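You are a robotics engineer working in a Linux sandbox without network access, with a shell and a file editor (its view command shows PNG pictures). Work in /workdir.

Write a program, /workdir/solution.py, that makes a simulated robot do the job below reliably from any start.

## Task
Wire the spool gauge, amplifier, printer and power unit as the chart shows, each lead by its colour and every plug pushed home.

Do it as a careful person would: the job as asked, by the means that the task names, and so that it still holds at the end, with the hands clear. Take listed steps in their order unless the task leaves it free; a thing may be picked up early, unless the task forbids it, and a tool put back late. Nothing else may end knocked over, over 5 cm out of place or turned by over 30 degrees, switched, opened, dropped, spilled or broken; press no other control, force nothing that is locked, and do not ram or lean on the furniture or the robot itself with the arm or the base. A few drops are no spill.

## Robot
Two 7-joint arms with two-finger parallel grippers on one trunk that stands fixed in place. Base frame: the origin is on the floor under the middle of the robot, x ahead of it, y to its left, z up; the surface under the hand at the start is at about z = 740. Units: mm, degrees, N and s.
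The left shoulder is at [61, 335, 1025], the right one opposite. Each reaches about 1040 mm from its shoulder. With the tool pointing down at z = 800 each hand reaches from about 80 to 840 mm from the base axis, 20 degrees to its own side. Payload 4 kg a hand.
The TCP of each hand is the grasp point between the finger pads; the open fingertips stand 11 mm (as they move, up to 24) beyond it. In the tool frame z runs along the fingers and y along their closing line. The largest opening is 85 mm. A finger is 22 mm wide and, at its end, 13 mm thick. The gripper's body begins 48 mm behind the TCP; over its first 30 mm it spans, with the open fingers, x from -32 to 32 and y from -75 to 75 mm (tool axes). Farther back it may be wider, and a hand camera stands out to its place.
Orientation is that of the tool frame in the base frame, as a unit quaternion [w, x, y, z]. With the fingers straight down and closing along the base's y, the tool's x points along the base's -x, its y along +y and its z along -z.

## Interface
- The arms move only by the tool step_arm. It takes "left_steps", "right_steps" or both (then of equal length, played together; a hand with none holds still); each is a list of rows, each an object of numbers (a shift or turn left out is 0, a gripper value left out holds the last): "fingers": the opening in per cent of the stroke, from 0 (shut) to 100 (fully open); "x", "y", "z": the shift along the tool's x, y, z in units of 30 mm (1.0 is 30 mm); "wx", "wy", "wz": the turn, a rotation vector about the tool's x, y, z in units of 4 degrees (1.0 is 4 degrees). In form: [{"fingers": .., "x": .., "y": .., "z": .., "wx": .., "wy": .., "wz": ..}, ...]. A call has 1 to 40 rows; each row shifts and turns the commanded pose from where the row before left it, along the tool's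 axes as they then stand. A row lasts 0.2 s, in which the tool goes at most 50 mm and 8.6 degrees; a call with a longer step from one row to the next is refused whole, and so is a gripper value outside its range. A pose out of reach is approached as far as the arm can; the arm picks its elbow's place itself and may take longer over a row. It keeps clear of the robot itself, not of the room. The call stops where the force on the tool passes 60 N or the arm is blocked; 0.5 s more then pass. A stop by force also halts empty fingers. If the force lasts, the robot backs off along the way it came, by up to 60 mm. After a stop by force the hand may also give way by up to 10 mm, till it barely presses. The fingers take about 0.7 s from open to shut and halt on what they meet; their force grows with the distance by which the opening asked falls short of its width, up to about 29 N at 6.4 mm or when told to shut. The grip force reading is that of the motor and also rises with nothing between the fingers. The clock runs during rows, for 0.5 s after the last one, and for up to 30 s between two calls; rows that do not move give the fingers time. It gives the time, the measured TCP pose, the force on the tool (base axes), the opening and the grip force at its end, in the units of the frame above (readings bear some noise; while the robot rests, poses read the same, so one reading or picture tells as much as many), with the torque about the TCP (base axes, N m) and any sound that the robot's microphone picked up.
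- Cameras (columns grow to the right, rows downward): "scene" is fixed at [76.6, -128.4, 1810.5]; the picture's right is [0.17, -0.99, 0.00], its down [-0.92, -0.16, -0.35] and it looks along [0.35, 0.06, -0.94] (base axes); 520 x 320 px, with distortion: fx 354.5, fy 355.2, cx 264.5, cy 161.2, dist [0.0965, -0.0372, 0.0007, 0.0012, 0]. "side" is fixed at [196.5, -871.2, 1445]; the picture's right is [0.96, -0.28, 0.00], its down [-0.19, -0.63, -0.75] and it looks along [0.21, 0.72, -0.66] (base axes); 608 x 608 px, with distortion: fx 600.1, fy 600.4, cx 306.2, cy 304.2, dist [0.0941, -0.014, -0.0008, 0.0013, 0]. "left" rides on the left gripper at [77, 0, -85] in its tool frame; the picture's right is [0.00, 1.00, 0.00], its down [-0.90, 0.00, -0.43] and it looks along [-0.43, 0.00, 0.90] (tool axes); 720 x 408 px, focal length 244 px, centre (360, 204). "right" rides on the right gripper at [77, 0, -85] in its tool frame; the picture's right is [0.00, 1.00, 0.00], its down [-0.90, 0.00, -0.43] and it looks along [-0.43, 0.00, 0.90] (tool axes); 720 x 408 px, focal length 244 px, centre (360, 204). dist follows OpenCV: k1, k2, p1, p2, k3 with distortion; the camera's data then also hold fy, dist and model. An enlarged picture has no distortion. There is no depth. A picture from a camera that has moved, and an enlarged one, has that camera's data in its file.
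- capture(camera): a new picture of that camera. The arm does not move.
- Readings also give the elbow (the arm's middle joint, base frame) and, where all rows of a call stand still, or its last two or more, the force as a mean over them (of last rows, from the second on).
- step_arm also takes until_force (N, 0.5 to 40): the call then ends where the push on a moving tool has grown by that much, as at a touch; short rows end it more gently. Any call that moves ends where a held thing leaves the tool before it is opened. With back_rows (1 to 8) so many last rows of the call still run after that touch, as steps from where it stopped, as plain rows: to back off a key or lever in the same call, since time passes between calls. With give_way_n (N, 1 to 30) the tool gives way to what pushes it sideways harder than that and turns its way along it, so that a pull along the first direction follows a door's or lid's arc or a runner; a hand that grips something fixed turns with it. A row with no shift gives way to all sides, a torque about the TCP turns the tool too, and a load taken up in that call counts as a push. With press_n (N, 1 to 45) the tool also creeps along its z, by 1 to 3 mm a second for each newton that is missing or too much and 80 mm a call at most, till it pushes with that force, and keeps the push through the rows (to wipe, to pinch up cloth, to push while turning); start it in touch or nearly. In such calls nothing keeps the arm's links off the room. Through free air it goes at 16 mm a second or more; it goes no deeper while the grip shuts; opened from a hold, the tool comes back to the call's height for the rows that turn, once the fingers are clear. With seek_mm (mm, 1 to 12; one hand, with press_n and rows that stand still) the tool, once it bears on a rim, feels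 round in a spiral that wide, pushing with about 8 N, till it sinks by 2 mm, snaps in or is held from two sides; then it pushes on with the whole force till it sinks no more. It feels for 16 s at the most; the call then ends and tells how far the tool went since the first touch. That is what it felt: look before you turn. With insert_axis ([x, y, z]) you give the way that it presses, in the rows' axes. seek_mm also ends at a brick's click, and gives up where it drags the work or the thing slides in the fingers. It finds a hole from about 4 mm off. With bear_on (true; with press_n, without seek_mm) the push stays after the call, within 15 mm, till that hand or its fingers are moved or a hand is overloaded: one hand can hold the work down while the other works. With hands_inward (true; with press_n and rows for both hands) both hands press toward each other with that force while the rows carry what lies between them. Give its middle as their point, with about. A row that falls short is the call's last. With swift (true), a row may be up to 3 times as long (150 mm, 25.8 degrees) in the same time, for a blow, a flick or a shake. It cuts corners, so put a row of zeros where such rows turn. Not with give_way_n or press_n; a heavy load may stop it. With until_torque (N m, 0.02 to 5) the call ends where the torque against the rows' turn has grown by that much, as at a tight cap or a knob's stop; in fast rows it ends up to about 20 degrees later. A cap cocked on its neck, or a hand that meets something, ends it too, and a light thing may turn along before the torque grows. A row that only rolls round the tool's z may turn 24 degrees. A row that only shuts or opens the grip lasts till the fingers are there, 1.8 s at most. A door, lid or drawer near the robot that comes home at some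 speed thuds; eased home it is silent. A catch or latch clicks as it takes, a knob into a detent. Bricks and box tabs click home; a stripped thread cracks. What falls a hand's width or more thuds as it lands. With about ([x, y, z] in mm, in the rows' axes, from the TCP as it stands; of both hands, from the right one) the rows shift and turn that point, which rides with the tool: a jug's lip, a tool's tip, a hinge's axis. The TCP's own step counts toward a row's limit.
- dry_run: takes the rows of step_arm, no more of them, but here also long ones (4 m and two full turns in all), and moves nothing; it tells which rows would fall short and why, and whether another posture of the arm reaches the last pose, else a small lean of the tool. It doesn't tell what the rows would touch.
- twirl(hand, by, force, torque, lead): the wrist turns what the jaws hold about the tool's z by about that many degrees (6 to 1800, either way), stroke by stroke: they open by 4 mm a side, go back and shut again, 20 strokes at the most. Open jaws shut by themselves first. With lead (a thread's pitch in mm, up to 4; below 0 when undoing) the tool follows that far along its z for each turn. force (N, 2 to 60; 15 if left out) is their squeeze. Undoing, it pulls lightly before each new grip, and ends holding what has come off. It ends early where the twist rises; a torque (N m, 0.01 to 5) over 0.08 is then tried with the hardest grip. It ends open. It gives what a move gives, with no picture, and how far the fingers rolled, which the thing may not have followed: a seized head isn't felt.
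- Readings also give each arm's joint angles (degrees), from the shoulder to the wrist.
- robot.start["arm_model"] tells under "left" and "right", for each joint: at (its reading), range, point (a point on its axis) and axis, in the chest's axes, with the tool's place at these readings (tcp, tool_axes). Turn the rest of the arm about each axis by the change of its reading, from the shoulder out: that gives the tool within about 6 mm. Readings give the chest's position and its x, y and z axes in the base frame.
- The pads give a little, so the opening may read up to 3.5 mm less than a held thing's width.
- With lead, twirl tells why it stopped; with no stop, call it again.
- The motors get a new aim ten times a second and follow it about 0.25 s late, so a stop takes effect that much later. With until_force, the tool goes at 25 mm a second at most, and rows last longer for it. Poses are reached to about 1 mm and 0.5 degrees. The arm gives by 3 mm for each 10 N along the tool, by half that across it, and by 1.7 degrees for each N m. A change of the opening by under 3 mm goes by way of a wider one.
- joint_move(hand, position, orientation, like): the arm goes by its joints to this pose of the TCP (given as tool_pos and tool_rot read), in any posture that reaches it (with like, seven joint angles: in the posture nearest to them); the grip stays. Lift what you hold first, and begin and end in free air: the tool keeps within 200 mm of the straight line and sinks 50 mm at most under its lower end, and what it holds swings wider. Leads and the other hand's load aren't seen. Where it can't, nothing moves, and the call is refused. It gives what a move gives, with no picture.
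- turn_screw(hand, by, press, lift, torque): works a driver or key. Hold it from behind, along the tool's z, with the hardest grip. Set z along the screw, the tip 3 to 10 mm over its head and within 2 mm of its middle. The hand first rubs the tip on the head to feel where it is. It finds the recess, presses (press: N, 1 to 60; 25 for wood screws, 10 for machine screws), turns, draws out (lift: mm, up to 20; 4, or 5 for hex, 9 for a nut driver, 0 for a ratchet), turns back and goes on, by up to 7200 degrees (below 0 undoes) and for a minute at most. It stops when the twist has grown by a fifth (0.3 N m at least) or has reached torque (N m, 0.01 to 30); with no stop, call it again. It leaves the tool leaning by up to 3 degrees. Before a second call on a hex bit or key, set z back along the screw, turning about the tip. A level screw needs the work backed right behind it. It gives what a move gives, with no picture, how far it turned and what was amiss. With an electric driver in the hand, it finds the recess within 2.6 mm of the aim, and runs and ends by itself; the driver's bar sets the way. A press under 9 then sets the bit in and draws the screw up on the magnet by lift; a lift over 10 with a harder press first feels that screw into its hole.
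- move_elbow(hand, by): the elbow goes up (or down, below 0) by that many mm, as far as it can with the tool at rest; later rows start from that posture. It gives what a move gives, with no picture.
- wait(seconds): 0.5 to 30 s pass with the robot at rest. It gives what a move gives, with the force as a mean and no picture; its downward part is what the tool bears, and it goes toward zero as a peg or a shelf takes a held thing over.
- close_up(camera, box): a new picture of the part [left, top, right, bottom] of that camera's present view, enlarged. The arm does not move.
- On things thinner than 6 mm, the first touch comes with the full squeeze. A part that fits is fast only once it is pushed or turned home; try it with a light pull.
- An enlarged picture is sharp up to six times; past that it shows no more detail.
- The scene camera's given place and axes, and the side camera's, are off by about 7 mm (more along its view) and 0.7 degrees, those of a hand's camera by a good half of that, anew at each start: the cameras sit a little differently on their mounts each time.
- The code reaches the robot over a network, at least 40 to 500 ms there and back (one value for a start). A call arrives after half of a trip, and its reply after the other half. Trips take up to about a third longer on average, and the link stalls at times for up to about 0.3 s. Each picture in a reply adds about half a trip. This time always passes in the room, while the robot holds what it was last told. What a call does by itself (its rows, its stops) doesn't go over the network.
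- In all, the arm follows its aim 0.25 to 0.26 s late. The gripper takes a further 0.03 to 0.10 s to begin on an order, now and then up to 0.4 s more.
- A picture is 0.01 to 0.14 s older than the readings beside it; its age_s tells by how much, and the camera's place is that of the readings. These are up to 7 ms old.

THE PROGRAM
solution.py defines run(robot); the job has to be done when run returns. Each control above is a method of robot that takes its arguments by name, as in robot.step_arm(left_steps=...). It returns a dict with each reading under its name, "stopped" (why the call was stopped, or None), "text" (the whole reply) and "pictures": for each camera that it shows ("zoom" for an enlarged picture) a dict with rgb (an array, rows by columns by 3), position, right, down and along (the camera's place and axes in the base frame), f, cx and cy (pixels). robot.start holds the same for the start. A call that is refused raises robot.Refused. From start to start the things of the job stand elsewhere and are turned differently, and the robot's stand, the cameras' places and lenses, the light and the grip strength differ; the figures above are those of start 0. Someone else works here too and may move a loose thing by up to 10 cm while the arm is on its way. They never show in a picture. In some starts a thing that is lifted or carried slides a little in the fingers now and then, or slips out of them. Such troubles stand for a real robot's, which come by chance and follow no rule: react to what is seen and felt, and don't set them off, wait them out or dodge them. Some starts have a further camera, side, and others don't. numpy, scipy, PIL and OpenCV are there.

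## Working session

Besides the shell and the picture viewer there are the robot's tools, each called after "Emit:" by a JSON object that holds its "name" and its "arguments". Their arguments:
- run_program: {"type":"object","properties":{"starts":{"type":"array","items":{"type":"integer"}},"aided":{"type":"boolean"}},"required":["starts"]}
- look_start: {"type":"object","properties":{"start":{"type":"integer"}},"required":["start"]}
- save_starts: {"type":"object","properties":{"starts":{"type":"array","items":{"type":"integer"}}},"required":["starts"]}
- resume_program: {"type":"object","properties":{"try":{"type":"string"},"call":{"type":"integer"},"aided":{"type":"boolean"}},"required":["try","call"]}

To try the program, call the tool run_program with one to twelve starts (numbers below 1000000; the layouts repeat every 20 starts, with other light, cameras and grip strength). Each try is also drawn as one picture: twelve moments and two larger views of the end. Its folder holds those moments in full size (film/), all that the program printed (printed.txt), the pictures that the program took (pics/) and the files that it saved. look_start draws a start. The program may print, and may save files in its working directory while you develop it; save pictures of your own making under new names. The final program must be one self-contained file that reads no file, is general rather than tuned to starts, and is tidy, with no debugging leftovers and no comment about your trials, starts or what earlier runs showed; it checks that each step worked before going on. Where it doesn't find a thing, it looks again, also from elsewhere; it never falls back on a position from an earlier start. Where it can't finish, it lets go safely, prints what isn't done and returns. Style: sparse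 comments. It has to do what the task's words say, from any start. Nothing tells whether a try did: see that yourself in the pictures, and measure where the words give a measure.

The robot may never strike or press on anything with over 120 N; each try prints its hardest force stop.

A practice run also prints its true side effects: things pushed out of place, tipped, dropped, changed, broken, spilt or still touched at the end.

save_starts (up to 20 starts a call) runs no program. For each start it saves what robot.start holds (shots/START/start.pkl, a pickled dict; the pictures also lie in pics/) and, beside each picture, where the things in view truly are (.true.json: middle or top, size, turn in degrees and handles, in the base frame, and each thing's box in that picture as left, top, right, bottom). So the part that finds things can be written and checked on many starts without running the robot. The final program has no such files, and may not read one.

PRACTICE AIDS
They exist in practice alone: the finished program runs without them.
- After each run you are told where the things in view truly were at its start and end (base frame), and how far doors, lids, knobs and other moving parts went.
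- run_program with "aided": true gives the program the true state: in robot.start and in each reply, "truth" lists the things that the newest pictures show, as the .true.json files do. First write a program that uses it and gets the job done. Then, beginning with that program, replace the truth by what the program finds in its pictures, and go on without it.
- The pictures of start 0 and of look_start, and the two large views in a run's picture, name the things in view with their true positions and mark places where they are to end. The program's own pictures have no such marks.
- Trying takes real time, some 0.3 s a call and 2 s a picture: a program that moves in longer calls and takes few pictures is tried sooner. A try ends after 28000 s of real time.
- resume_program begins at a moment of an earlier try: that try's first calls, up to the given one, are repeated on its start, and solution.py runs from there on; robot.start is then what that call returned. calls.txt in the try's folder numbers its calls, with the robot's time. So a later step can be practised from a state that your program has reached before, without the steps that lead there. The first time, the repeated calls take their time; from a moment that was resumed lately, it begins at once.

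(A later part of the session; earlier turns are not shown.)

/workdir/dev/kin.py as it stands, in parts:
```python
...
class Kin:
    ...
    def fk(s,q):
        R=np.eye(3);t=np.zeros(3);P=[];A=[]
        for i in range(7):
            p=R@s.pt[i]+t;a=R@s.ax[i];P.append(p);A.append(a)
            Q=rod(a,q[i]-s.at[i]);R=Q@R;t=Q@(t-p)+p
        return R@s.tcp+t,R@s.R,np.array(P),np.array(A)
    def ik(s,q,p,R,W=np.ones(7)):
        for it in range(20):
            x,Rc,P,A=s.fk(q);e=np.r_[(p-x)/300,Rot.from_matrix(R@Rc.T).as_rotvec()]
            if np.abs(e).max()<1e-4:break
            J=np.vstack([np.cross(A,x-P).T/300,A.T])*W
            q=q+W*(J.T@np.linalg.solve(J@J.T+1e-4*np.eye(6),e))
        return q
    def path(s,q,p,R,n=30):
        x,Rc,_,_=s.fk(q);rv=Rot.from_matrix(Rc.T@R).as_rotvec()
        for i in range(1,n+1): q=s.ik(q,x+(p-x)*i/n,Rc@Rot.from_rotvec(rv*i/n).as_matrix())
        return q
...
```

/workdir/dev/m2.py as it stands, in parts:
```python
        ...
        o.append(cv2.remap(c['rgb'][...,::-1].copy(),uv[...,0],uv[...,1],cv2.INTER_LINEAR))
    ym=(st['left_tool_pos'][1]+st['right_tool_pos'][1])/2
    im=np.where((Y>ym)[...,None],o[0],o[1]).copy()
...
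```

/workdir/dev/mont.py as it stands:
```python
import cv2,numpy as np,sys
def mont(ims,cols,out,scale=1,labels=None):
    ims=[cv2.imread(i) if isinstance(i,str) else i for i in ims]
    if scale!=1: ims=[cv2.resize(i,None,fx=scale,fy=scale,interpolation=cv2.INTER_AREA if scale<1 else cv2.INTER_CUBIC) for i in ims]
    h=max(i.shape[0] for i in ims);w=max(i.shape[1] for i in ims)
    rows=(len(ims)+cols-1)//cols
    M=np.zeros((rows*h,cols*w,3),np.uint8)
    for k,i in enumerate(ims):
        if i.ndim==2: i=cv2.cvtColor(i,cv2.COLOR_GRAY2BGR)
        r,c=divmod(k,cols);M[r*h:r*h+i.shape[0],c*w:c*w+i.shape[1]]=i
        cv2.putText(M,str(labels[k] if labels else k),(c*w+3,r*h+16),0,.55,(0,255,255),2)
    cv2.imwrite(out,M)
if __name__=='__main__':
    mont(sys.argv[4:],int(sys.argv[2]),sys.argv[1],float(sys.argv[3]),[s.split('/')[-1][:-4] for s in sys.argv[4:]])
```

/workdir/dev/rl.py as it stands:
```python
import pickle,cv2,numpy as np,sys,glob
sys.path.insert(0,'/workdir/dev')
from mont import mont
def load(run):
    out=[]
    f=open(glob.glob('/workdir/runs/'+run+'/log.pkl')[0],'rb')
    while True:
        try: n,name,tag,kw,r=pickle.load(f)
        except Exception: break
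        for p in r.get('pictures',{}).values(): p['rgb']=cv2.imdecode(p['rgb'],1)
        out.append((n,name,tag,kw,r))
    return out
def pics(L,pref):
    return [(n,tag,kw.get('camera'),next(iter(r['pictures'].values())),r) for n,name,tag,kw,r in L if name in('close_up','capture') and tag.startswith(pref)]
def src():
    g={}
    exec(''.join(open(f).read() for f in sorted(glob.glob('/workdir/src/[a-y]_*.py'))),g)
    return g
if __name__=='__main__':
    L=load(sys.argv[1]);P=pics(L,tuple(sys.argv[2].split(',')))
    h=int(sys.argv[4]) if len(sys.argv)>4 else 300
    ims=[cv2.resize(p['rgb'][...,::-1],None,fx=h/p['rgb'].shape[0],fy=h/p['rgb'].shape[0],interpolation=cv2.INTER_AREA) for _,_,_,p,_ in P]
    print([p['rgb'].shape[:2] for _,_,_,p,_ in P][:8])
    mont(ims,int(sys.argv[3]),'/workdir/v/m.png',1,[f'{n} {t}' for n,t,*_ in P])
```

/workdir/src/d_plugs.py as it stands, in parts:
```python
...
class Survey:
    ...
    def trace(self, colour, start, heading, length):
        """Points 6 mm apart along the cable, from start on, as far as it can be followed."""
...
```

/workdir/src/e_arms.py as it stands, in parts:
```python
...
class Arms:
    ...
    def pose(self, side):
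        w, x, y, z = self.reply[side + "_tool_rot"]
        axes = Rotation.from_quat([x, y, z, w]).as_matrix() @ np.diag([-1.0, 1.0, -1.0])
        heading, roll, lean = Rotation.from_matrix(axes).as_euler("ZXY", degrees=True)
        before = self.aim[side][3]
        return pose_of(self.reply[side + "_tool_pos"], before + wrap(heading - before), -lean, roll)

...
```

```bash
cd /workdir && python3 - <<'E'
import sys; sys.path.insert(0,'dev')
from rl import *
P=[]
for run,ns in (('007_start16',(281,284,289)),('007_start0',(109,248)),('007_start7',(179,184))):
    L=load(run)
    P+=[p for p in pics(L,('',)) if any(abs(p[0]-n)<=1 for n in ns) and not p[1].startswith('watch')]
ims=[cv2.resize(p['rgb'][...,::-1],None,fx=300/p['rgb'].shape[0],fy=300/p['rgb'].shape[0],interpolation=cv2.INTER_AREA) for _,_,_,p,_ in P]
mont(ims,3,'/workdir/v/m.png',1,[f'{n} {t}' for n,t,*_ in P])
E
sed -n '/\[168 305s\] connect/,/\[192 360s\]/p' runs/007_start7/trace.txt | grep -v 'loose_plugs\|watch\|dry_run\|close_up' | sed 's/ q\[[^]]*\]//g; s/l \[[^]]*\] F\[[^]]*\] w8[45].. //' | cut -c1-210 | sed -n 8,36p
```

```text
..   finger_lift -> 0.0
.. [172 315s] pick  right <yellow [ 272.6 -286.8  747.6] h-92 p0.9 s1.05> 0.0
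   # 173 step_arm 317.0 r [274.6, -279.0, 791.0] F[-0.2, -0.1, -0.2] w24.1 
   # 174 step_arm 319.0 r [274.4, -281.2, 770.9] F[0.2, 0.8, 0.3] w24.1 ['right hand out of reach, approached as far as the arm can: row 7 (row 7: joint 4, 5 at its end (1 is at the sh']
...   lower -> 5.2
   # 175 step_arm 320.1 r [274.4, -281.2, 771.1] F[0.0, 0.1, 0.3] w14.6 
..   pick -> <hold [-2.2  0.  24.2] lt8.4>
.. [175 320s] deliver  right <hold [-2.2  0.  24.2] lt8.4> (amplifier 4)
   # 176 step_arm 324.5 r [444.9, -178.2, 841.2] F[0.0, 0.1, -0.4] w14.6 
...   carry -> True
... [176 324s] check_hold  right <hold [-2.2  0.  24.2] lt8.4>
....   fit_plug -> <yellow [ 449.7 -178.6  817.1] h-0 p0.2 s0.98> <yellow [ 450.6 -178.8  817.5] h-0 p0.0 s0.00>
...   check_hold -> <hold [-2.2  0.  24.2] lt8.4>
   # 178 step_arm 326.2 r [477.7, -179.0, 821.9] F[0.9, 0.3, 0.4] w14.6 ['right hand out of reach, approached as far as the arm can: row 3 (row 3: joint 3, 5 at its end (1 is at the sh']
   # 179 step_arm 328.6 r [503.6, -177.4, 803.3] F[-0.1, 0.4, -0.7] w14.6 
... [179 329s] push_home  right <hold [-2.2  0.  24.2] lt8.4> (amplifier 4) 4
   # 180 step_arm 341.2 r [503.6, -177.3, 803.4] F[-0.8, 0.3, -0.5] w14.6 ['right hand out of reach, approached as far as the arm can: row 1, 2, 3 (row 1: joint 3, 5 at its end (1 is at ']
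...   push_home -> False
   # 181 step_arm 342.8 r [463.3, -177.3, 820.5] F[0.3, 0.1, 0.4] w14.6 ['right hand out of reach, approached as far as the arm can: row 5 (row 5: joint 3, 5 at its end (1 is at the sh']
... [181 343s] check_hold  right <hold [-2.2  0.  24.2] lt8.4>
....   fit_plug -> <yellow [ 468.3 -177.8  795.1] h0 p-6.1 s0.94> <yellow [ 469.2 -178.   796.9] h-0 p0.7 s0.00>
...   check_hold -> <hold [-1.   0.  25.9] lt15.1>
   # 183 step_arm 344.9 r [498.2, -177.7, 805.2] F[0.9, 0.5, -0.2] w14.6 
   # 184 step_arm 346.2 r [502.1, -179.6, 805.4] F[1.1, 0.9, -0.3] w14.6 
... [184 346s] push_home  right <hold [-1.   0.  25.9] lt15.1> (amplifier 4) 7
   # 185 step_arm 353.3 r [518.0, -178.4, 802.6] F[-0.1, 0.1, -0.5] w14.6 ['right hand out of reach, approached as far as the arm can: row 3 (row 3: joint 3, 5 at its end (1 is at the sh', 'the right tool went 
...   push_home -> True
   # 186 step_arm 354.3 r [518.1, -178.4, 802.7] F[0.6, -0.5, 0.0] w25.1 
   # 187 step_arm 355.9 r [519.2, -179.2, 881.0] F[-0.3, -0.3, -0.1] w25.1 
```

View /workdir/v/m.png

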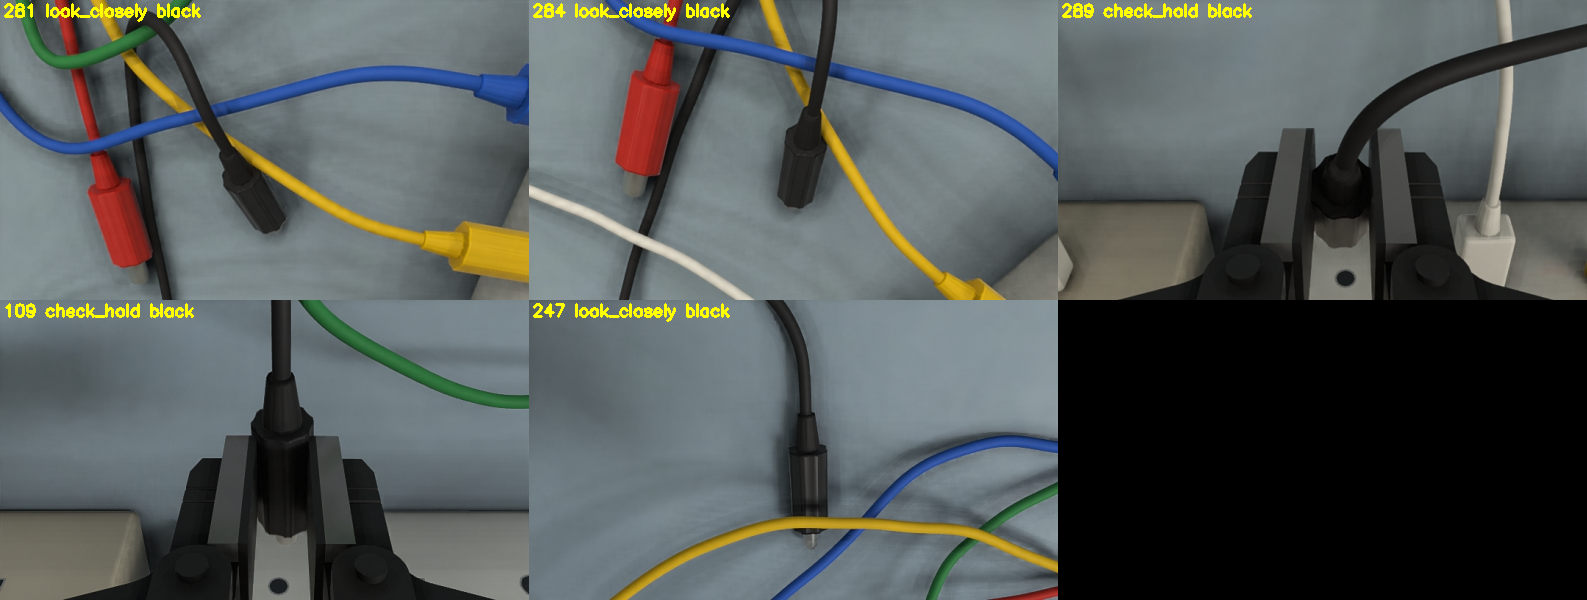

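```bash
cd /workdir && python3 - <<'E'
import sys; sys.path.insert(0,'dev')
from rl import *
L=load('007_start7')
print([j['range'] for j in L[0][4]['arm_model']['right']['joints']] if 'joints' in L[0][4]['arm_model']['right'] else L[0][4]['arm_model']['right'])
E
cat dev/kin.py
grep 'step_arm\|joint_move' runs/007_start7/trace.txt | grep ' r \[' | sed 's/ l \[[^]]*\] F\[[^]]*\] w[0-9.]* q\[[^]]*\]//; s/ F\[[^]]*\]//; s/step_arm//; s/\[.stopped.*//; s/\[.the right.*//;s/\[.heard.*//' | awk '$2>=75 && $2<=200' | cut -c1-150 | awk 'NR%2==0' | head -50; grep -c 'out of reach' runs/007*/trace.txt
```

```text
{'at': [114.05, -34.94, 74.57, 88.76, 34.1, 99.73, 143.88], 'range': [[-175.0, 175.0], [-126.0, 126.0], [-175.0, 175.0], [2.0, 145.0], [-175.0, 175.0], [-117.0, 117.0], [-175.0, 175.0]], 'point': [[60.0, -330.0, -128.4], [64.9, -327.8, 0.0], [119.8, -435.2, 172.5], [165.3, -541.4, 348.4], [327.7, -416.5, 387.4], [411.9, -354.8, 405.4], [412.0, -354.6, 238.0]], 'axis': [[0.0, 0.0, 1.0], [-0.9132, -0.4075, 0.0], [-0.2334, 0.523, -0.8197], [-0.565, 0.6131, 0.5521], [-0.7963, -0.5805, -0.1702], [-0.5891, 0.8081, -0.0005], [-0.0012, -0.0003, 1.0]], 'slides': [False, False, False, False, False, False, False], 'tcp': [412.2, -354.6, 95.9], 'tool_axes': [[-1.0, 0.0006, -0.0012], [0.0006, 1.0, 0.0003], [0.0012, 0.0003, -1.0]]}
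import sys;sys.path.insert(0,'dev')
from base import *
np.set_printoptions(precision=1,suppress=True,linewidth=160)
st=pickle.load(open('shots/0/start.pkl','rb'))
def rod(a,t):
    K=np.array([[0,-a[2],a[1]],[a[2],0,-a[0]],[-a[1],a[0],0]]);return np.eye(3)+np.sin(t)*K+(1-np.cos(t))*K@K
class Kin:
    def __init__(s,st,side):
        m=st['arm_model'][side];s.at=np.radians(m['at']);s.pt=np.array(m['point'])+st['chest position'];s.ax=np.array([unit(a) for a in m['axis']])
        s.tcp=np.array(m['tcp'])+st['chest position'];s.R=np.array(m['tool_axes']).T
    def fk(s,q):
        R=np.eye(3);t=np.zeros(3);P=[];A=[]
        for i in range(7):
            p=R@s.pt[i]+t;a=R@s.ax[i];P.append(p);A.append(a)
            Q=rod(a,q[i]-s.at[i]);R=Q@R;t=Q@(t-p)+p
        return R@s.tcp+t,R@s.R,np.array(P),np.array(A)
    def ik(s,q,p,R,W=np.ones(7)):
        for it in range(20):
            x,Rc,P,A=s.fk(q);e=np.r_[(p-x)/300,Rot.from_matrix(R@Rc.T).as_rotvec()]
            if np.abs(e).max()<1e-4:break
            J=np.vstack([np.cross(A,x-P).T/300,A.T])*W
            q=q+W*(J.T@np.linalg.solve(J@J.T+1e-4*np.eye(6),e))
        return q
    def path(s,q,p,R,n=30):
        x,Rc,_,_=s.fk(q);rv=Rot.from_matrix(Rc.T@R).as_rotvec()
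        for i in range(1,n+1): q=s.ik(q,x+(p-x)*i/n,Rc@Rot.from_rotvec(rv*i/n).as_matrix())
        return q
if __name__=='__main__':
  for side,seq in [('left',[([490.7,306.9,812.4],toolR(92,15),[18.2,37.1,7.5,105.4,14.8,42.5,64.4]),([491.1,305.9,768.2],toolR(92,15),[18.6,42.3,7.9,106.8,15.7,36.0,62.3]),([489.6,305.1,818.2],toolR(92,15),[18.0,36.3,6.7,105.5,15.4,43.1,63.8]),([529.5,243,798.3],toolR(0,15),[0.0,36.8,-17.8,114.4,44.0,20.7,126.7]),([553.0,243.2,797.3],toolR(0,15),[-1.8,39.0,-19.9,109.9,42.9,23.6,129.2]),([570.4,246.5,800.8],toolR(0,15),[-5.1,41.8,-24.6,103.2,39.5,31.6,134.4])]),
   ('right',[([480.2,-99.9,900.2],toolR(0,30),[6.0,30.4,-47.8,118.7,75.5,44.3,74.6]),([520.3,-159.8,801.2],toolR(0,40),[5.1,47.5,-38.7,131.4,124.3,53.9,34.3]),([520.6,-350.8,800.3],toolR(0,40),[-30.6,45.8,-35.7,140.4,156.4,44.5,36.3]),([472.6,-236.5,800.6],toolR(0,0),[41.7,41.3,43.4,111.0,139.2,-44.2,25.5]),([453.1,-335,802],toolR(0,0),[28.3,38.1,42.3,116.7,139.7,-40.4,40.2]),([447.4,-541.3,800.7],toolR(0,0),[-2.2,41.9,40.5,107.3,142.0,-45.2,63.5])])]:
    K=Kin(st,side);q=K.at
    for p,R,qq in seq:
        q2=K.path(q,np.array(p),R);q=np.radians(qq)
        print(np.degrees(q2),np.array(qq),K.fk(q)[0]-p)
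  for side in('left','right'):
    K=Kin(st,side);x,R,P,A=K.fk(np.zeros(7));print(x,R,P,A,sep='\n')
   # 80  153.2 r [394.1, -371.7, 863.7] w25.0 q[-30, 27, -39, 118, -147, -48, -144] 
   # 83  158.0 r [402.1, -353.6, 769.3] w25.0 q[-18, 39, -29, 121, -133, -36, -160] 
   # 85  164.2 r [444.0, -37.2, 836.9] w14.5 q[5, 50, -60, 102, -120, -58, -89] 
   # 88  168.0 r [507.2, -36.1, 804.3] w14.5 q[5, 57, -56, 92, -118, -59, -81] 
   # 90  173.2 r [521.3, -34.5, 804.6] w24.6 q[5, 59, -57, 85, -123, -64, -74] 
   # 92  176.2 r [510.3, -34.4, 879.6] w24.6 q[4, 50, -60, 87, -126, -66, -75] 
   # 99  188.6 r [310.5, -31.6, 865.0] w23.0 q[-3, 54, -83, 116, -119, -62, -6] 
   # 102  193.5 r [314.3, -51.6, 769.7] w23.0 q[-1, 63, -72, 122, -103, -54, -12] 
   # 104  199.1 r [442.1, -275.3, 837.3] w13.3 q[-34, 42, -64, 121, -118, -46, -68] 
   # 107  202.9 r [506.8, -274.2, 804.4] w13.3 q[-28, 49, -57, 111, -115, -47, -65] 
   # 109  207.8 r [519.9, -274.5, 805.2] w22.8 q[-27, 52, -58, 104, -121, -54, -57] 
   # 111  210.9 r [510.7, -273.9, 880.3] w22.8 q[-32, 44, -65, 106, -126, -57, -55] 
   # 117  219.8 r [399.7, -521.6, 1096.3] w23.9 q[-79, 37, -94, 83, -141, -97, -10] 
   # 136  253.8 r [408.5, -398.6, 866.1] w26.6 q[-38, 28, -45, 119, -140, -46, -118] 
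   # 139  259.1 r [400.2, -381.8, 764.9] w26.6 q[-23, 39, -29, 125, -123, -31, -143] 
   # 141  261.6 r [400.1, -381.7, 765.1] w26.9 q[-23, 39, -29, 125, -123, -31, -143] 
   # 143  265.9 r [398.3, -382.9, 768.2] w26.9 q[-23, 38, -30, 126, -123, -32, -142] 
   # 145  267.9 r [398.2, -382.8, 768.2] w26.8 q[-23, 38, -30, 126, -123, -32, -142] 
   # 147  270.6 r [397.0, -382.2, 879.6] w26.8 q[-36, 25, -46, 119, -144, -48, -122] 
   # 152  280.2 r [400.0, -521.9, 1094.7] w24.1 q[-79, 37, -93, 84, -142, -96, -9] 
   # 171  314.6 r [270.1, -297.6, 867.3] w24.1 q[-134, -9, -144, 139, -176, -33, -102] 
   # 174  319.0 r [274.4, -281.2, 770.9] w24.1 q[-151, -30, -165, 145, -176, -8, -110] ['right hand out of reach, approached as far as the arm can: ro
   # 176  324.5 r [444.9, -178.2, 841.2] w14.6 q[-156, -26, -176, 117, -174, -29, -25] 
   # 179  328.6 r [503.6, -177.4, 803.3] w14.6 q[-157, -35, -175, 109, -174, -27, -23] 
   # 181  342.8 r [463.3, -177.3, 820.5] w14.6 q[-155, -30, -174, 115, -175, -26, -25] ['right hand out of reach, approached as far as the arm can: ro
   # 184  346.2 r [502.1, -179.6, 805.4] w14.6 q[-156, -33, -174, 115, -174, -16, -24] 
   # 186  354.3 r [518.1, -178.4, 802.7] w25.1 q[-159, -36, -176, 109, -175, -24, -22] 
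   # 188  357.0 r [512.1, -179.1, 879.6] w25.1 q[-157, -27, -175, 104, -175, -38, -21] ['right hand out of reach, approached as far as the arm can: ro
   # 194  365.2 r [532.6, 20.7, 868.2] w25.1 q[-138, -42, -174, 78, -176, -52, -34] ['right hand out of reach, approached as far as the arm can: row 9
runs/007_start0/trace.txt:0
runs/007_start16/trace.txt:0
runs/007_start2/trace.txt:0
runs/007_start7/trace.txt:12
```

```bash
cd /workdir && python3 - <<'E'
import sys; sys.path.insert(0,'dev')
from rl import *
for run in ('007_start0','007_start7','007_start2'):
    L=load(run);print(run)
    W=[(n,r) for n,name,tag,kw,r in L if name=='step_arm' and tag.startswith('watch')][:14]
    for s in('left','right'):
        print(s,np.round(W[-1][1][s+'_tool_pos']),' '.join(f"{n}:{r[s+'_joint angles'][0]:.0f}/{r[s+'_joint angles'][1]:.0f}/{r[s+'_joint angles'][4]:.0f}" for n,r in W))
        Q=np.array([r[s+'_joint angles'] for n,name,tag,kw,r in L[30:] if name=='step_arm']);print(Q.min(0).round(),Q.max(0).round())
    print([(n,name,r['t'],np.round(r['left_joint angles']).tolist(),np.round(r['right_joint angles']).tolist()) for n,name,tag,kw,r in L if name=='joint_move'])
E
grep -n '# 16[5-9]\|# 17[01]' runs/007_start7/trace.txt | cut -c1-260
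```

```text
007_start0
left [ 401.  226. 1094.] 23:-38/19/-161 29:-39/19/-161 34:-39/19/-162 45:-39/19/-161 63:-39/19/-162 81:-39/18/-162 99:-38/18/-162 115:-38/19/-162 133:-39/18/-162 151:-39/18/-163 169:-38/18/-163 187:-36/16/-165 206:-36/15/-166 224:-40/19/-162
[ -80.   15.  -83.   77. -166.  -92. -176.] [  43.   57.  -19.  132. -124.  -25.   10.]
right [ 399. -395. 1095.] 23:-72/32/-149 29:-71/31/-150 34:-71/31/-149 45:-71/30/-150 63:-71/32/-149 81:-70/34/-147 99:-72/28/-152 115:-71/31/-149 133:-70/31/-149 151:-70/33/-148 169:-71/23/-157 187:-71/23/-157 206:-72/20/-160 224:-71/19/-161
[ -80.  -12. -104.   60. -169.  -98. -166.] [  17.   72.   -8.  140. -104.  -16.   37.]
[(2, 'joint_move', 20.0, [-60.0, 23.0, -93.0, 89.0, -157.0, -92.0, -32.0], [-58.0, 29.0, -100.0, 89.0, 29.0, 96.0, 140.0]), (3, 'joint_move', 35.9, [-60.0, 23.0, -93.0, 89.0, -157.0, -92.0, -32.0], [-60.0, 23.0, -93.0, 89.0, -157.0, -92.0, -32.0])]
007_start7
left [ 352.  176. 1096.] 24:-39/14/-166 30:-37/15/-165 35:-39/16/-164 45:-39/18/-162 56:-38/17/-163 75:-39/17/-163 94:-37/17/-163 113:-39/17/-163 131:-38/15/-165 148:-38/15/-165 166:-40/18/-162 190:-74/30/-151 196:-60/21/-159 225:-39/18/-162
[ -80.    8. -103.   27. -173. -103. -176.] [ 53.  78. -11. 140. -83. -18.  10.]
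right [ 349. -444. 1096.] 24:-87/32/-149 30:-89/32/-150 35:-87/35/-147 45:-88/34/-147 56:-88/33/-148 75:-91/27/-154 94:-85/39/-144 113:-88/32/-149 131:-89/31/-150 148:-89/31/-150 166:-88/30/-150 190:-166/-14/-176 196:-155/-15/-176 225:-129/-21/-21
[-171.  -99. -176.   79. -176. -100. -175.] [  6.  66. -29. 145. -19. 118.   0.]
[(2, 'joint_move', 15.5, [-60.0, 22.0, -93.0, 89.0, -157.0, -92.0, -32.0], [116.0, -31.0, 73.0, 92.0, 30.0, 97.0, 138.0]), (5, 'joint_move', 31.3, [-62.0, 30.0, -88.0, 86.0, -150.0, -92.0, -24.0], [-62.0, 29.0, -87.0, 86.0, -151.0, -92.0, -24.0])]
007_start2
left [ 400.  325. 1102.] 24:-55/12/-169 30:-56/11/-170 35:-56/11/-170 47:-55/11/-170 65:-55/10/-171 83:-61/15/-165 95:-59/15/-166 113:-60/14/-166 131:-54/10/-171 147:-54/10/-171 157:-53/10/-171 175:-63/22/-158 193:-62/21/-159 211:-62/22/-158
[ -80.   10.  -89.   48. -171.  -95. -172.] [  32.   66.  -13.  134. -101.  -24.   13.]
right [ 400. -296. 1102.] 24:-55/28/-152 30:-56/26/-154 35:-56/24/-156 47:-55/18/-163 65:-57/23/-157 83:-57/23/-157 95:-36/7/-175 113:-46/10/-172 131:-44/10/-171 147:-50/12/-169 157:-50/12/-169 175:-50/12/-169 193:-57/17/-163 211:-56/18/-162
[ -80.    7.  -92.   43. -175.  -97. -170.] [  58.   69.   -9.  132. -112.  -20.   22.]
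[(2, 'joint_move', 15.7, [-60.0, 23.0, -93.0, 89.0, -157.0, -92.0, -32.0], [-40.0, 5.0, -50.0, 89.0, 4.0, 87.0, 170.0]), (5, 'joint_move', 36.1, [-62.0, 30.0, -88.0, 86.0, -150.0, -92.0, -25.0], [-61.0, 30.0, -87.0, 86.0, -150.0, -93.0, -24.0])]
366:   # 165 close_up left look_at_socket green
372:   # 166 step_arm 305.1 l [350.6, 176.7, 1093.9] F[0.2, -0.4, -0.2] w25.2 q[-40, 18, -87, 94, -162, -84, -48] r [351.5, -445.4, 1092.8] F[-0.3, 0.9, 0.7] w24.1 q[-88, 30, -103, 96, -150, -91, -16] 
373:   # 167 close_up left watch 
374:   # 168 close_up right watch 
381:   # 169 dry_run every row is in reach
382:   # 170 step_arm 309.9 l [398.2, 520.5, 1095.9] F[0.0, -0.4, 0.1] w25.2 q[-79, 39, -97, 84, -139, -99, -12] 
383:   # 171 step_arm 314.6 l [396.9, 520.9, 1095.8] F[0.5, 0.2, -1.1] w25.2 q[-79, 39, -97, 84, -139, -99, -12] r [270.1, -297.6, 867.3] F[0.4, 0.0, -0.3] w24.1 q[-134, -9, -144, 139, -176, -33, -102] 
```

```bash
cd /workdir && cat > dev/k3.py <<'E'
import sys;sys.path.insert(0,'dev')
from kin import *
from rl import src,load
G=src();ta=G['tool_axes']
LIM=np.array([175,126,175,145,175,117,175])
def go(K,q,a,b,n=14):
    out=[]
    for p in np.linspace(a,b,n+1)[1:]:
        q=K.ik(q,p[:3],ta(*p[3:]));out.append(np.degrees(q))
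    return q,np.array(out)
def nearest(K,pose,like):
    q=np.radians(like)
    for i in range(60):
        q=K.ik(q+0.2*(np.radians(like)-q),pose[:3],ta(*pose[3:]))
    return q
if __name__=='__main__':
    K=Kin(st,'right')
    q,o=go(K,np.radians([-88,30,-103,96,-150,-91,-16]),np.array([351,-445,1093,0,0,0.]),np.array([270,-297,867,-92,8,0.]));print(o[::3],o[-1])
    L=load('007_start0')
    # compare model over real long moves
    prev=None
    for n,name,tag,kw,r in L[33:130]:
        if name!='step_arm':continue
        if prev is not None and np.linalg.norm(np.subtract(r['right_tool_pos'],prev['right_tool_pos']))>150 and tag.startswith(('connect','watch')):
            w,x,y,z=r['right_tool_rot'];q=K.path(np.radians(prev['right_joint angles']),np.array(r['right_tool_pos']),Rot.from_quat([x,y,z,w]).as_matrix())
            print(n,np.degrees(q),np.array(r['right_joint angles']))
        prev=r
    for like in ([-50,25,-88,90,-155,-88,-38],[-60,45,-95,90,-135,-95,-30],[-70,60,-100,90,-120,-100,-25]):
        for p in ([350,-445,1095,0,0,0],[400,-520,1095,0,0,0],[500,-290,1095,0,0,0],[350,-130,1095,0,0,0]):
            q=nearest(K,np.array(p,float),like);print(like,p,np.degrees(q),K.fk(q)[2][3])
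E
python3 dev/k3.py
```

```text
[[ -91.7   28.3 -104.1  100.5 -152.3  -86.8  -22.1]
 [ -99.4   21.4 -105.8  112.5 -157.1  -72.9  -40.1]
 [-105.4   12.9 -108.6  123.2 -162.3  -59.6  -58.2]
 [-107.6    2.1 -110.1  131.7 -170.1  -47.3  -74.7]
 [-109.5  -12.1 -112.3  137.6 -186.1  -37.8  -83.9]] [-110.6  -16.5 -114.5  138.9 -192.2  -35.7  -86.7]
45 [ -70.9   29.8  -95.    90.9 -150.4  -91.7  -23.8] [ -70.8   30.   -95.2   90.9 -150.2  -91.8  -24.1]
49 [  -9.8   36.4  -39.   103.2 -146.2  -57.8 -150.1] [  -9.4   36.2  -38.3  103.2 -146.7  -57.6 -149.8]
63 [ -71.4   31.3  -97.2   92.1 -149.   -91.5  -25.9] [ -71.3   31.7  -97.6   92.1 -148.6  -91.8  -26.5]
67 [ -13.    30.4  -44.2  115.6 -144.4  -52.7 -147.7] [ -12.8   30.3  -43.9  115.5 -144.7  -52.6 -147.4]
81 [ -70.5   32.7  -98.7   91.7 -147.5  -93.2  -28. ] [ -70.    33.7  -99.6   91.7 -146.7  -93.9  -29. ]
85 [ -32.1   35.2  -49.8  111.2 -136.4  -54.  -121.4] [ -31.5   34.9  -48.9  111.1 -137.   -53.7 -120.8]
99 [ -71.6   28.   -93.2   91.1 -152.1  -90.4  -21.8] [ -71.6   27.7  -92.9   91.1 -152.3  -90.2  -21.5]
103 [  -8.2   64.   -86.9  105.3 -119.6  -74.4   36.8] [  -8.2   63.4  -86.2  105.3 -120.2  -73.7   37.2]
115 [ -71.    31.6  -97.4   91.3 -148.5  -92.4  -25.8] [ -71.    31.4  -97.2   91.4 -148.7  -92.3  -25.7]
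[-50, 25, -88, 90, -155, -88, -38] [350, -445, 1095, 0, 0, 0] [ -86.3   34.9 -107.9   96.  -146.8  -95.1  -21.8] [  61.5 -566.1 1373.2]
[-50, 25, -88, 90, -155, -88, -38] [400, -520, 1095, 0, 0, 0] [ -79.6   36.7  -92.8   84.2 -143.1  -96.4   -9.1] [  92.7 -574.4 1365.8]
[-50, 25, -88, 90, -155, -88, -38] [500, -290, 1095, 0, 0, 0] [ -35.3   35.2  -77.    74.7 -145.7  -95.2  -35.4] [ 248.  -475.3 1372.2]
[-50, 25, -88, 90, -155, -88, -38] [350, -130, 1095, 0, 0, 0] [ -24.2   21.1  -81.5   90.2 -159.2  -86.8  -57.9] [ 188.2 -399.2 1419.7]
[-60, 45, -95, 90, -135, -95, -30] [350, -445, 1095, 0, 0, 0] [ -81.7   41.6 -113.3   96.1 -141.7 -100.5  -30.1] [  85.5 -603.7 1343.5]
[-60, 45, -95, 90, -135, -95, -30] [400, -520, 1095, 0, 0, 0] [ -77.3   45.  -103.4   84.2 -134.9 -103.5  -18.1] [ 111.9 -618.9 1326.5]
[-60, 45, -95, 90, -135, -95, -30] [500, -290, 1095, 0, 0, 0] [ -36.1   41.4  -88.    74.6 -137.9 -100.2  -42.1] [ 273.9 -500.3 1344.8]
[-60, 45, -95, 90, -135, -95, -30] [350, -130, 1095, 0, 0, 0] [ -24.7   27.   -89.9   90.2 -153.   -89.8  -65.3] [ 223.4 -417.8 1402.7]
[-70, 60, -100, 90, -120, -100, -25] [350, -445, 1095, 0, 0, 0] [ -78.4   45.9 -117.1   96.2 -138.7 -104.5  -35.4] [ 105.5 -624.7 1321.9]
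[-70, 60, -100, 90, -120, -100, -25] [400, -520, 1095, 0, 0, 0] [ -74.8   50.4 -109.9   84.3 -130.  -109.   -23.7] [ 130.8 -642.5 1297.7]
[-70, 60, -100, 90, -120, -100, -25] [500, -290, 1095, 0, 0, 0] [ -35.6   46.4  -96.    74.7 -131.8 -104.8  -47.2] [ 297.1 -514.7 1319.5]
[-70, 60, -100, 90, -120, -100, -25] [350, -130, 1095, 0, 0, 0] [ -23.8   32.   -95.8   90.2 -148.2  -92.9  -71.3] [ 254.1 -428.9 1385. ]
```

```bash
cd /workdir && cat > dev/k4.py <<'E'
from k3 import *
rng=np.random.default_rng(1)
Ks={s:Kin(st,s) for s in('left','right')}
def trial(kind,like,rng,low_first):
    fx=rng.choice([540,590,590,590,640,690]);ay=rng.uniform(-210,0);x=fx-rng.uniform(70,320)
    side,y,h,ys,via={'lo':('left',rng.uniform(150,535),90,rng.uniform(208,352),0),'ld':('left',rng.uniform(150,480),90,535,1),
     'ro':('right',rng.uniform(-550,-250),-90,rng.choice([-230,-350]),0),'rd':('right',rng.uniform(-470,-250),-90,-550,1),
     'ci':('right',rng.uniform(-40,40),-90,rng.uniform(-24,120),0),'cl':('left',rng.uniform(-40,40),-90,rng.uniform(-24,120),0),'wi':('right',rng.uniform(-120,-60),90,-100,0)}[kind]
    h+=rng.uniform(-25,25);K=Ks[side]
    w=np.array([fx-190,ay+(330 if side=='left' else -290),1095,0,0,0.])
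    q0=q=nearest(K,w,like)
    pick=np.array([x,ay+y,766,h,8,0.]);up=pick+[0,0,100,0,0,0]
    end=np.array([x,ay+ys,770,h,8,0.]) if via else np.array([fx-20,ay+ys,800,0,8,0.])
    path=[w]+([np.array([max(x,w[0]),(w[1]+up[1])/2,930,0,4,0.])] if low_first else [])+[up,pick,up]+([] if via else [end+[-70,0,35,0,0,0]])+[end,end+[0,0,100,0,0,0],w]
    O=[]
    for a,b in zip(path,path[1:]):
        q,o=go(K,q,a,b,6);O.append(o)
    O=np.concatenate(O);m=(LIM-np.abs(O)).min(0)
    return np.r_[m,O[:,1].min(),np.degrees(q-q0)[1]]
for like in ([-50,25,-88,90,-155,-88,-38],[-60,45,-95,90,-135,-95,-30],[-70,70,-110,90,-110,-100,-25]):
  for lf in (0,):
    print(like,lf)
    for kind in 'lo ld ro rd ci cl wi'.split():
        rng=np.random.default_rng(1)
        T=np.array([trial(kind,like,rng,lf) for _ in range(25)])
        print(' ',kind,'bad',((T[:,:7].min(1)<0)|(T[:,7]<4)).sum(),'min margins',T[:,:8].min(0).round(),'drift',T[:,8].min().round(),T[:,8].max().round())
E
time python3 dev/k4.py
```

```text
[-50, 25, -88, 90, -155, -88, -38] 0
  lo bad 2 min margins [107.  57.  74.   6.  11.  20. -11.  10.] drift -3.0 4.0
  ld bad 3 min margins [ 95.  66.  80.  -0.   2.  19. -20.   7.] drift -15.0 0.0
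  ro bad 1 min margins [82. 57. 66. -2. 15. 19. 16. 13.] drift -6.0 3.0
  rd bad 2 min margins [82. 64. 71. -2. 11. 18. -3. 12.] drift -10.0 -1.0
  ci bad 5 min margins [ 87.  53.  67.  14.  13.  18. -18.  12.] drift -3.0 4.0
  cl bad 3 min margins [ -4373.  -3396.  -8632. -10156.  -6143.  -3481. -11896.  -3522.] drift -3559.0 42.0
  wi bad 0 min margins [89. 49. 66.  1. 12. 17. 97. 17.] drift -8.0 4.0
[-60, 45, -95, 90, -135, -95, -30] 0
  lo bad 3 min margins [107.  54.  71.   6.  17.  17. -13.  14.] drift -6.0 -0.0
  ld bad 3 min margins [ 93.  64.  76.   0.   7.  16. -22.   9.] drift -15.0 -0.0
  ro bad 1 min margins [79. 53. 64. -2. 21. 14. 12. 17.] drift -8.0 -0.0
  rd bad 2 min margins [79. 59. 67. -2. 15. 13. -5. 16.] drift -14.0 -1.0
  ci bad 5 min margins [ 88.  52.  65.  14.  19.  14. -20.  17.] drift -8.0 -2.0
  cl bad 4 min margins [-10032.  -3394.  -4612. -10009.  -7880.  -2940.  -8677.  -3520.] drift -2232.0 3234.0
  wi bad 0 min margins [95. 40. 58.  1. 24.  9. 91. 30.] drift -4.0 6.0
[-70, 70, -110, 90, -110, -100, -25] 0
  lo bad 8 min margins [109.  49.  66.   6.  24.   9. -19.  23.] drift -9.0 -2.0
  ld bad 6 min margins [ 91.  57.  66.   1.  15.   8. -26.  14.] drift -19.0 -1.0
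  ro bad 1 min margins [78. 44. 58. -1. 31.  5.  2. 32.] drift -8.0 -2.0
  rd bad 2 min margins [ 77.  47.  59.  -1.  25.   3. -13.  25.] drift -14.0 -2.0
  ci bad 10 min margins [ 92.  49.  60.  14.  27.   6. -24.  25.] drift -12.0 -4.0
  cl bad 4 min margins [-3012. -6279. -5533. -9108. -9669. -5538. -4753. -5465.] drift -5486.0 6350.0
  wi bad 7 min margins [105.  27.  48.   1.  35.  -5.  84.  45.] drift 1.0 8.0
real	1m29.333s
user	1m29.404s
sys	0m0.112s
```

```bash
cd /workdir && python3 - <<'E'
import sys; sys.path.insert(0,'dev')
from rl import *
ims=[]
for run,i,box in (('007_start0',0,(380,60,720,260)),('007_start2',1,(380,60,720,260)),('007_start2',0,(0,60,340,260)),('007_start7',0,(0,60,340,260)),('007_start7',1,(380,60,720,260)),('007_start16',0,(0,60,340,260))):
    L=load(run);P=pics(L,('watch',));p=P[i if run!='007_start0' else 1][3]['rgb']
    ims.append(cv2.resize(p[box[1]:box[3]+60,box[0]:box[2],::-1],None,fx=1.8,fy=1.8,interpolation=cv2.INTER_CUBIC))
mont(ims,3,'/workdir/v/m.png',1,list('abcdef'))
import re,collections
for s in (0,2,7,16):
    t=open(f'runs/007_start{s}/trace.txt').read()
    out=[]
    for m in re.finditer(r'check_hold  .*?fit_plug -> <(\w+) [^>]*p(\S+) s([\d.]+)>.*?check_hold -> (None|<[^>]*>)(.*?)(push_home -> \w+|put_down)',t,re.S):
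        out.append(f"{m[1][:3]}{m[3]}"+('' if m[6].endswith('True') and m[5].split('push_home')[-1].count('step_arm')==1 else f"!{m[6][-5:]}{m[5].split('push_home')[-1].count('step_arm')}"))
    print(s,' '.join(out))
E
```

```text
0 red1.02 gre1.02 bla0.87 bla0.81!_down0 gre1.07 whi0.56 yel1.00 blu1.00 blu0.92 red1.08 yel1.11 whi0.56 bla0.83
2 gre0.98 whi0.60 whi0.59 blu0.99 gre1.03 bla0.86 yel1.08 red1.00 red1.07 blu0.95 yel1.00
7 whi0.60 gre1.00 bla0.85 blu1.05 gre1.09 yel0.98!False1 yel0.94 yel1.10 blu0.90 bla0.87 red0.92 red1.10
16 whi0.58 blu1.01 gre1.03 blu0.94 yel1.01 whi0.57 gre1.06 yel1.08 bla0.45!False6 red0.98 red1.07 bla0.81 bla0.89 gre1.02 blu0.91 gre0.95 yel0.92 whi0.53 bla0.85 whi0.53 bla0.90 bla0.46!False6 bla0.76! True2 bla0.89 whi0.57 bla0.84
```

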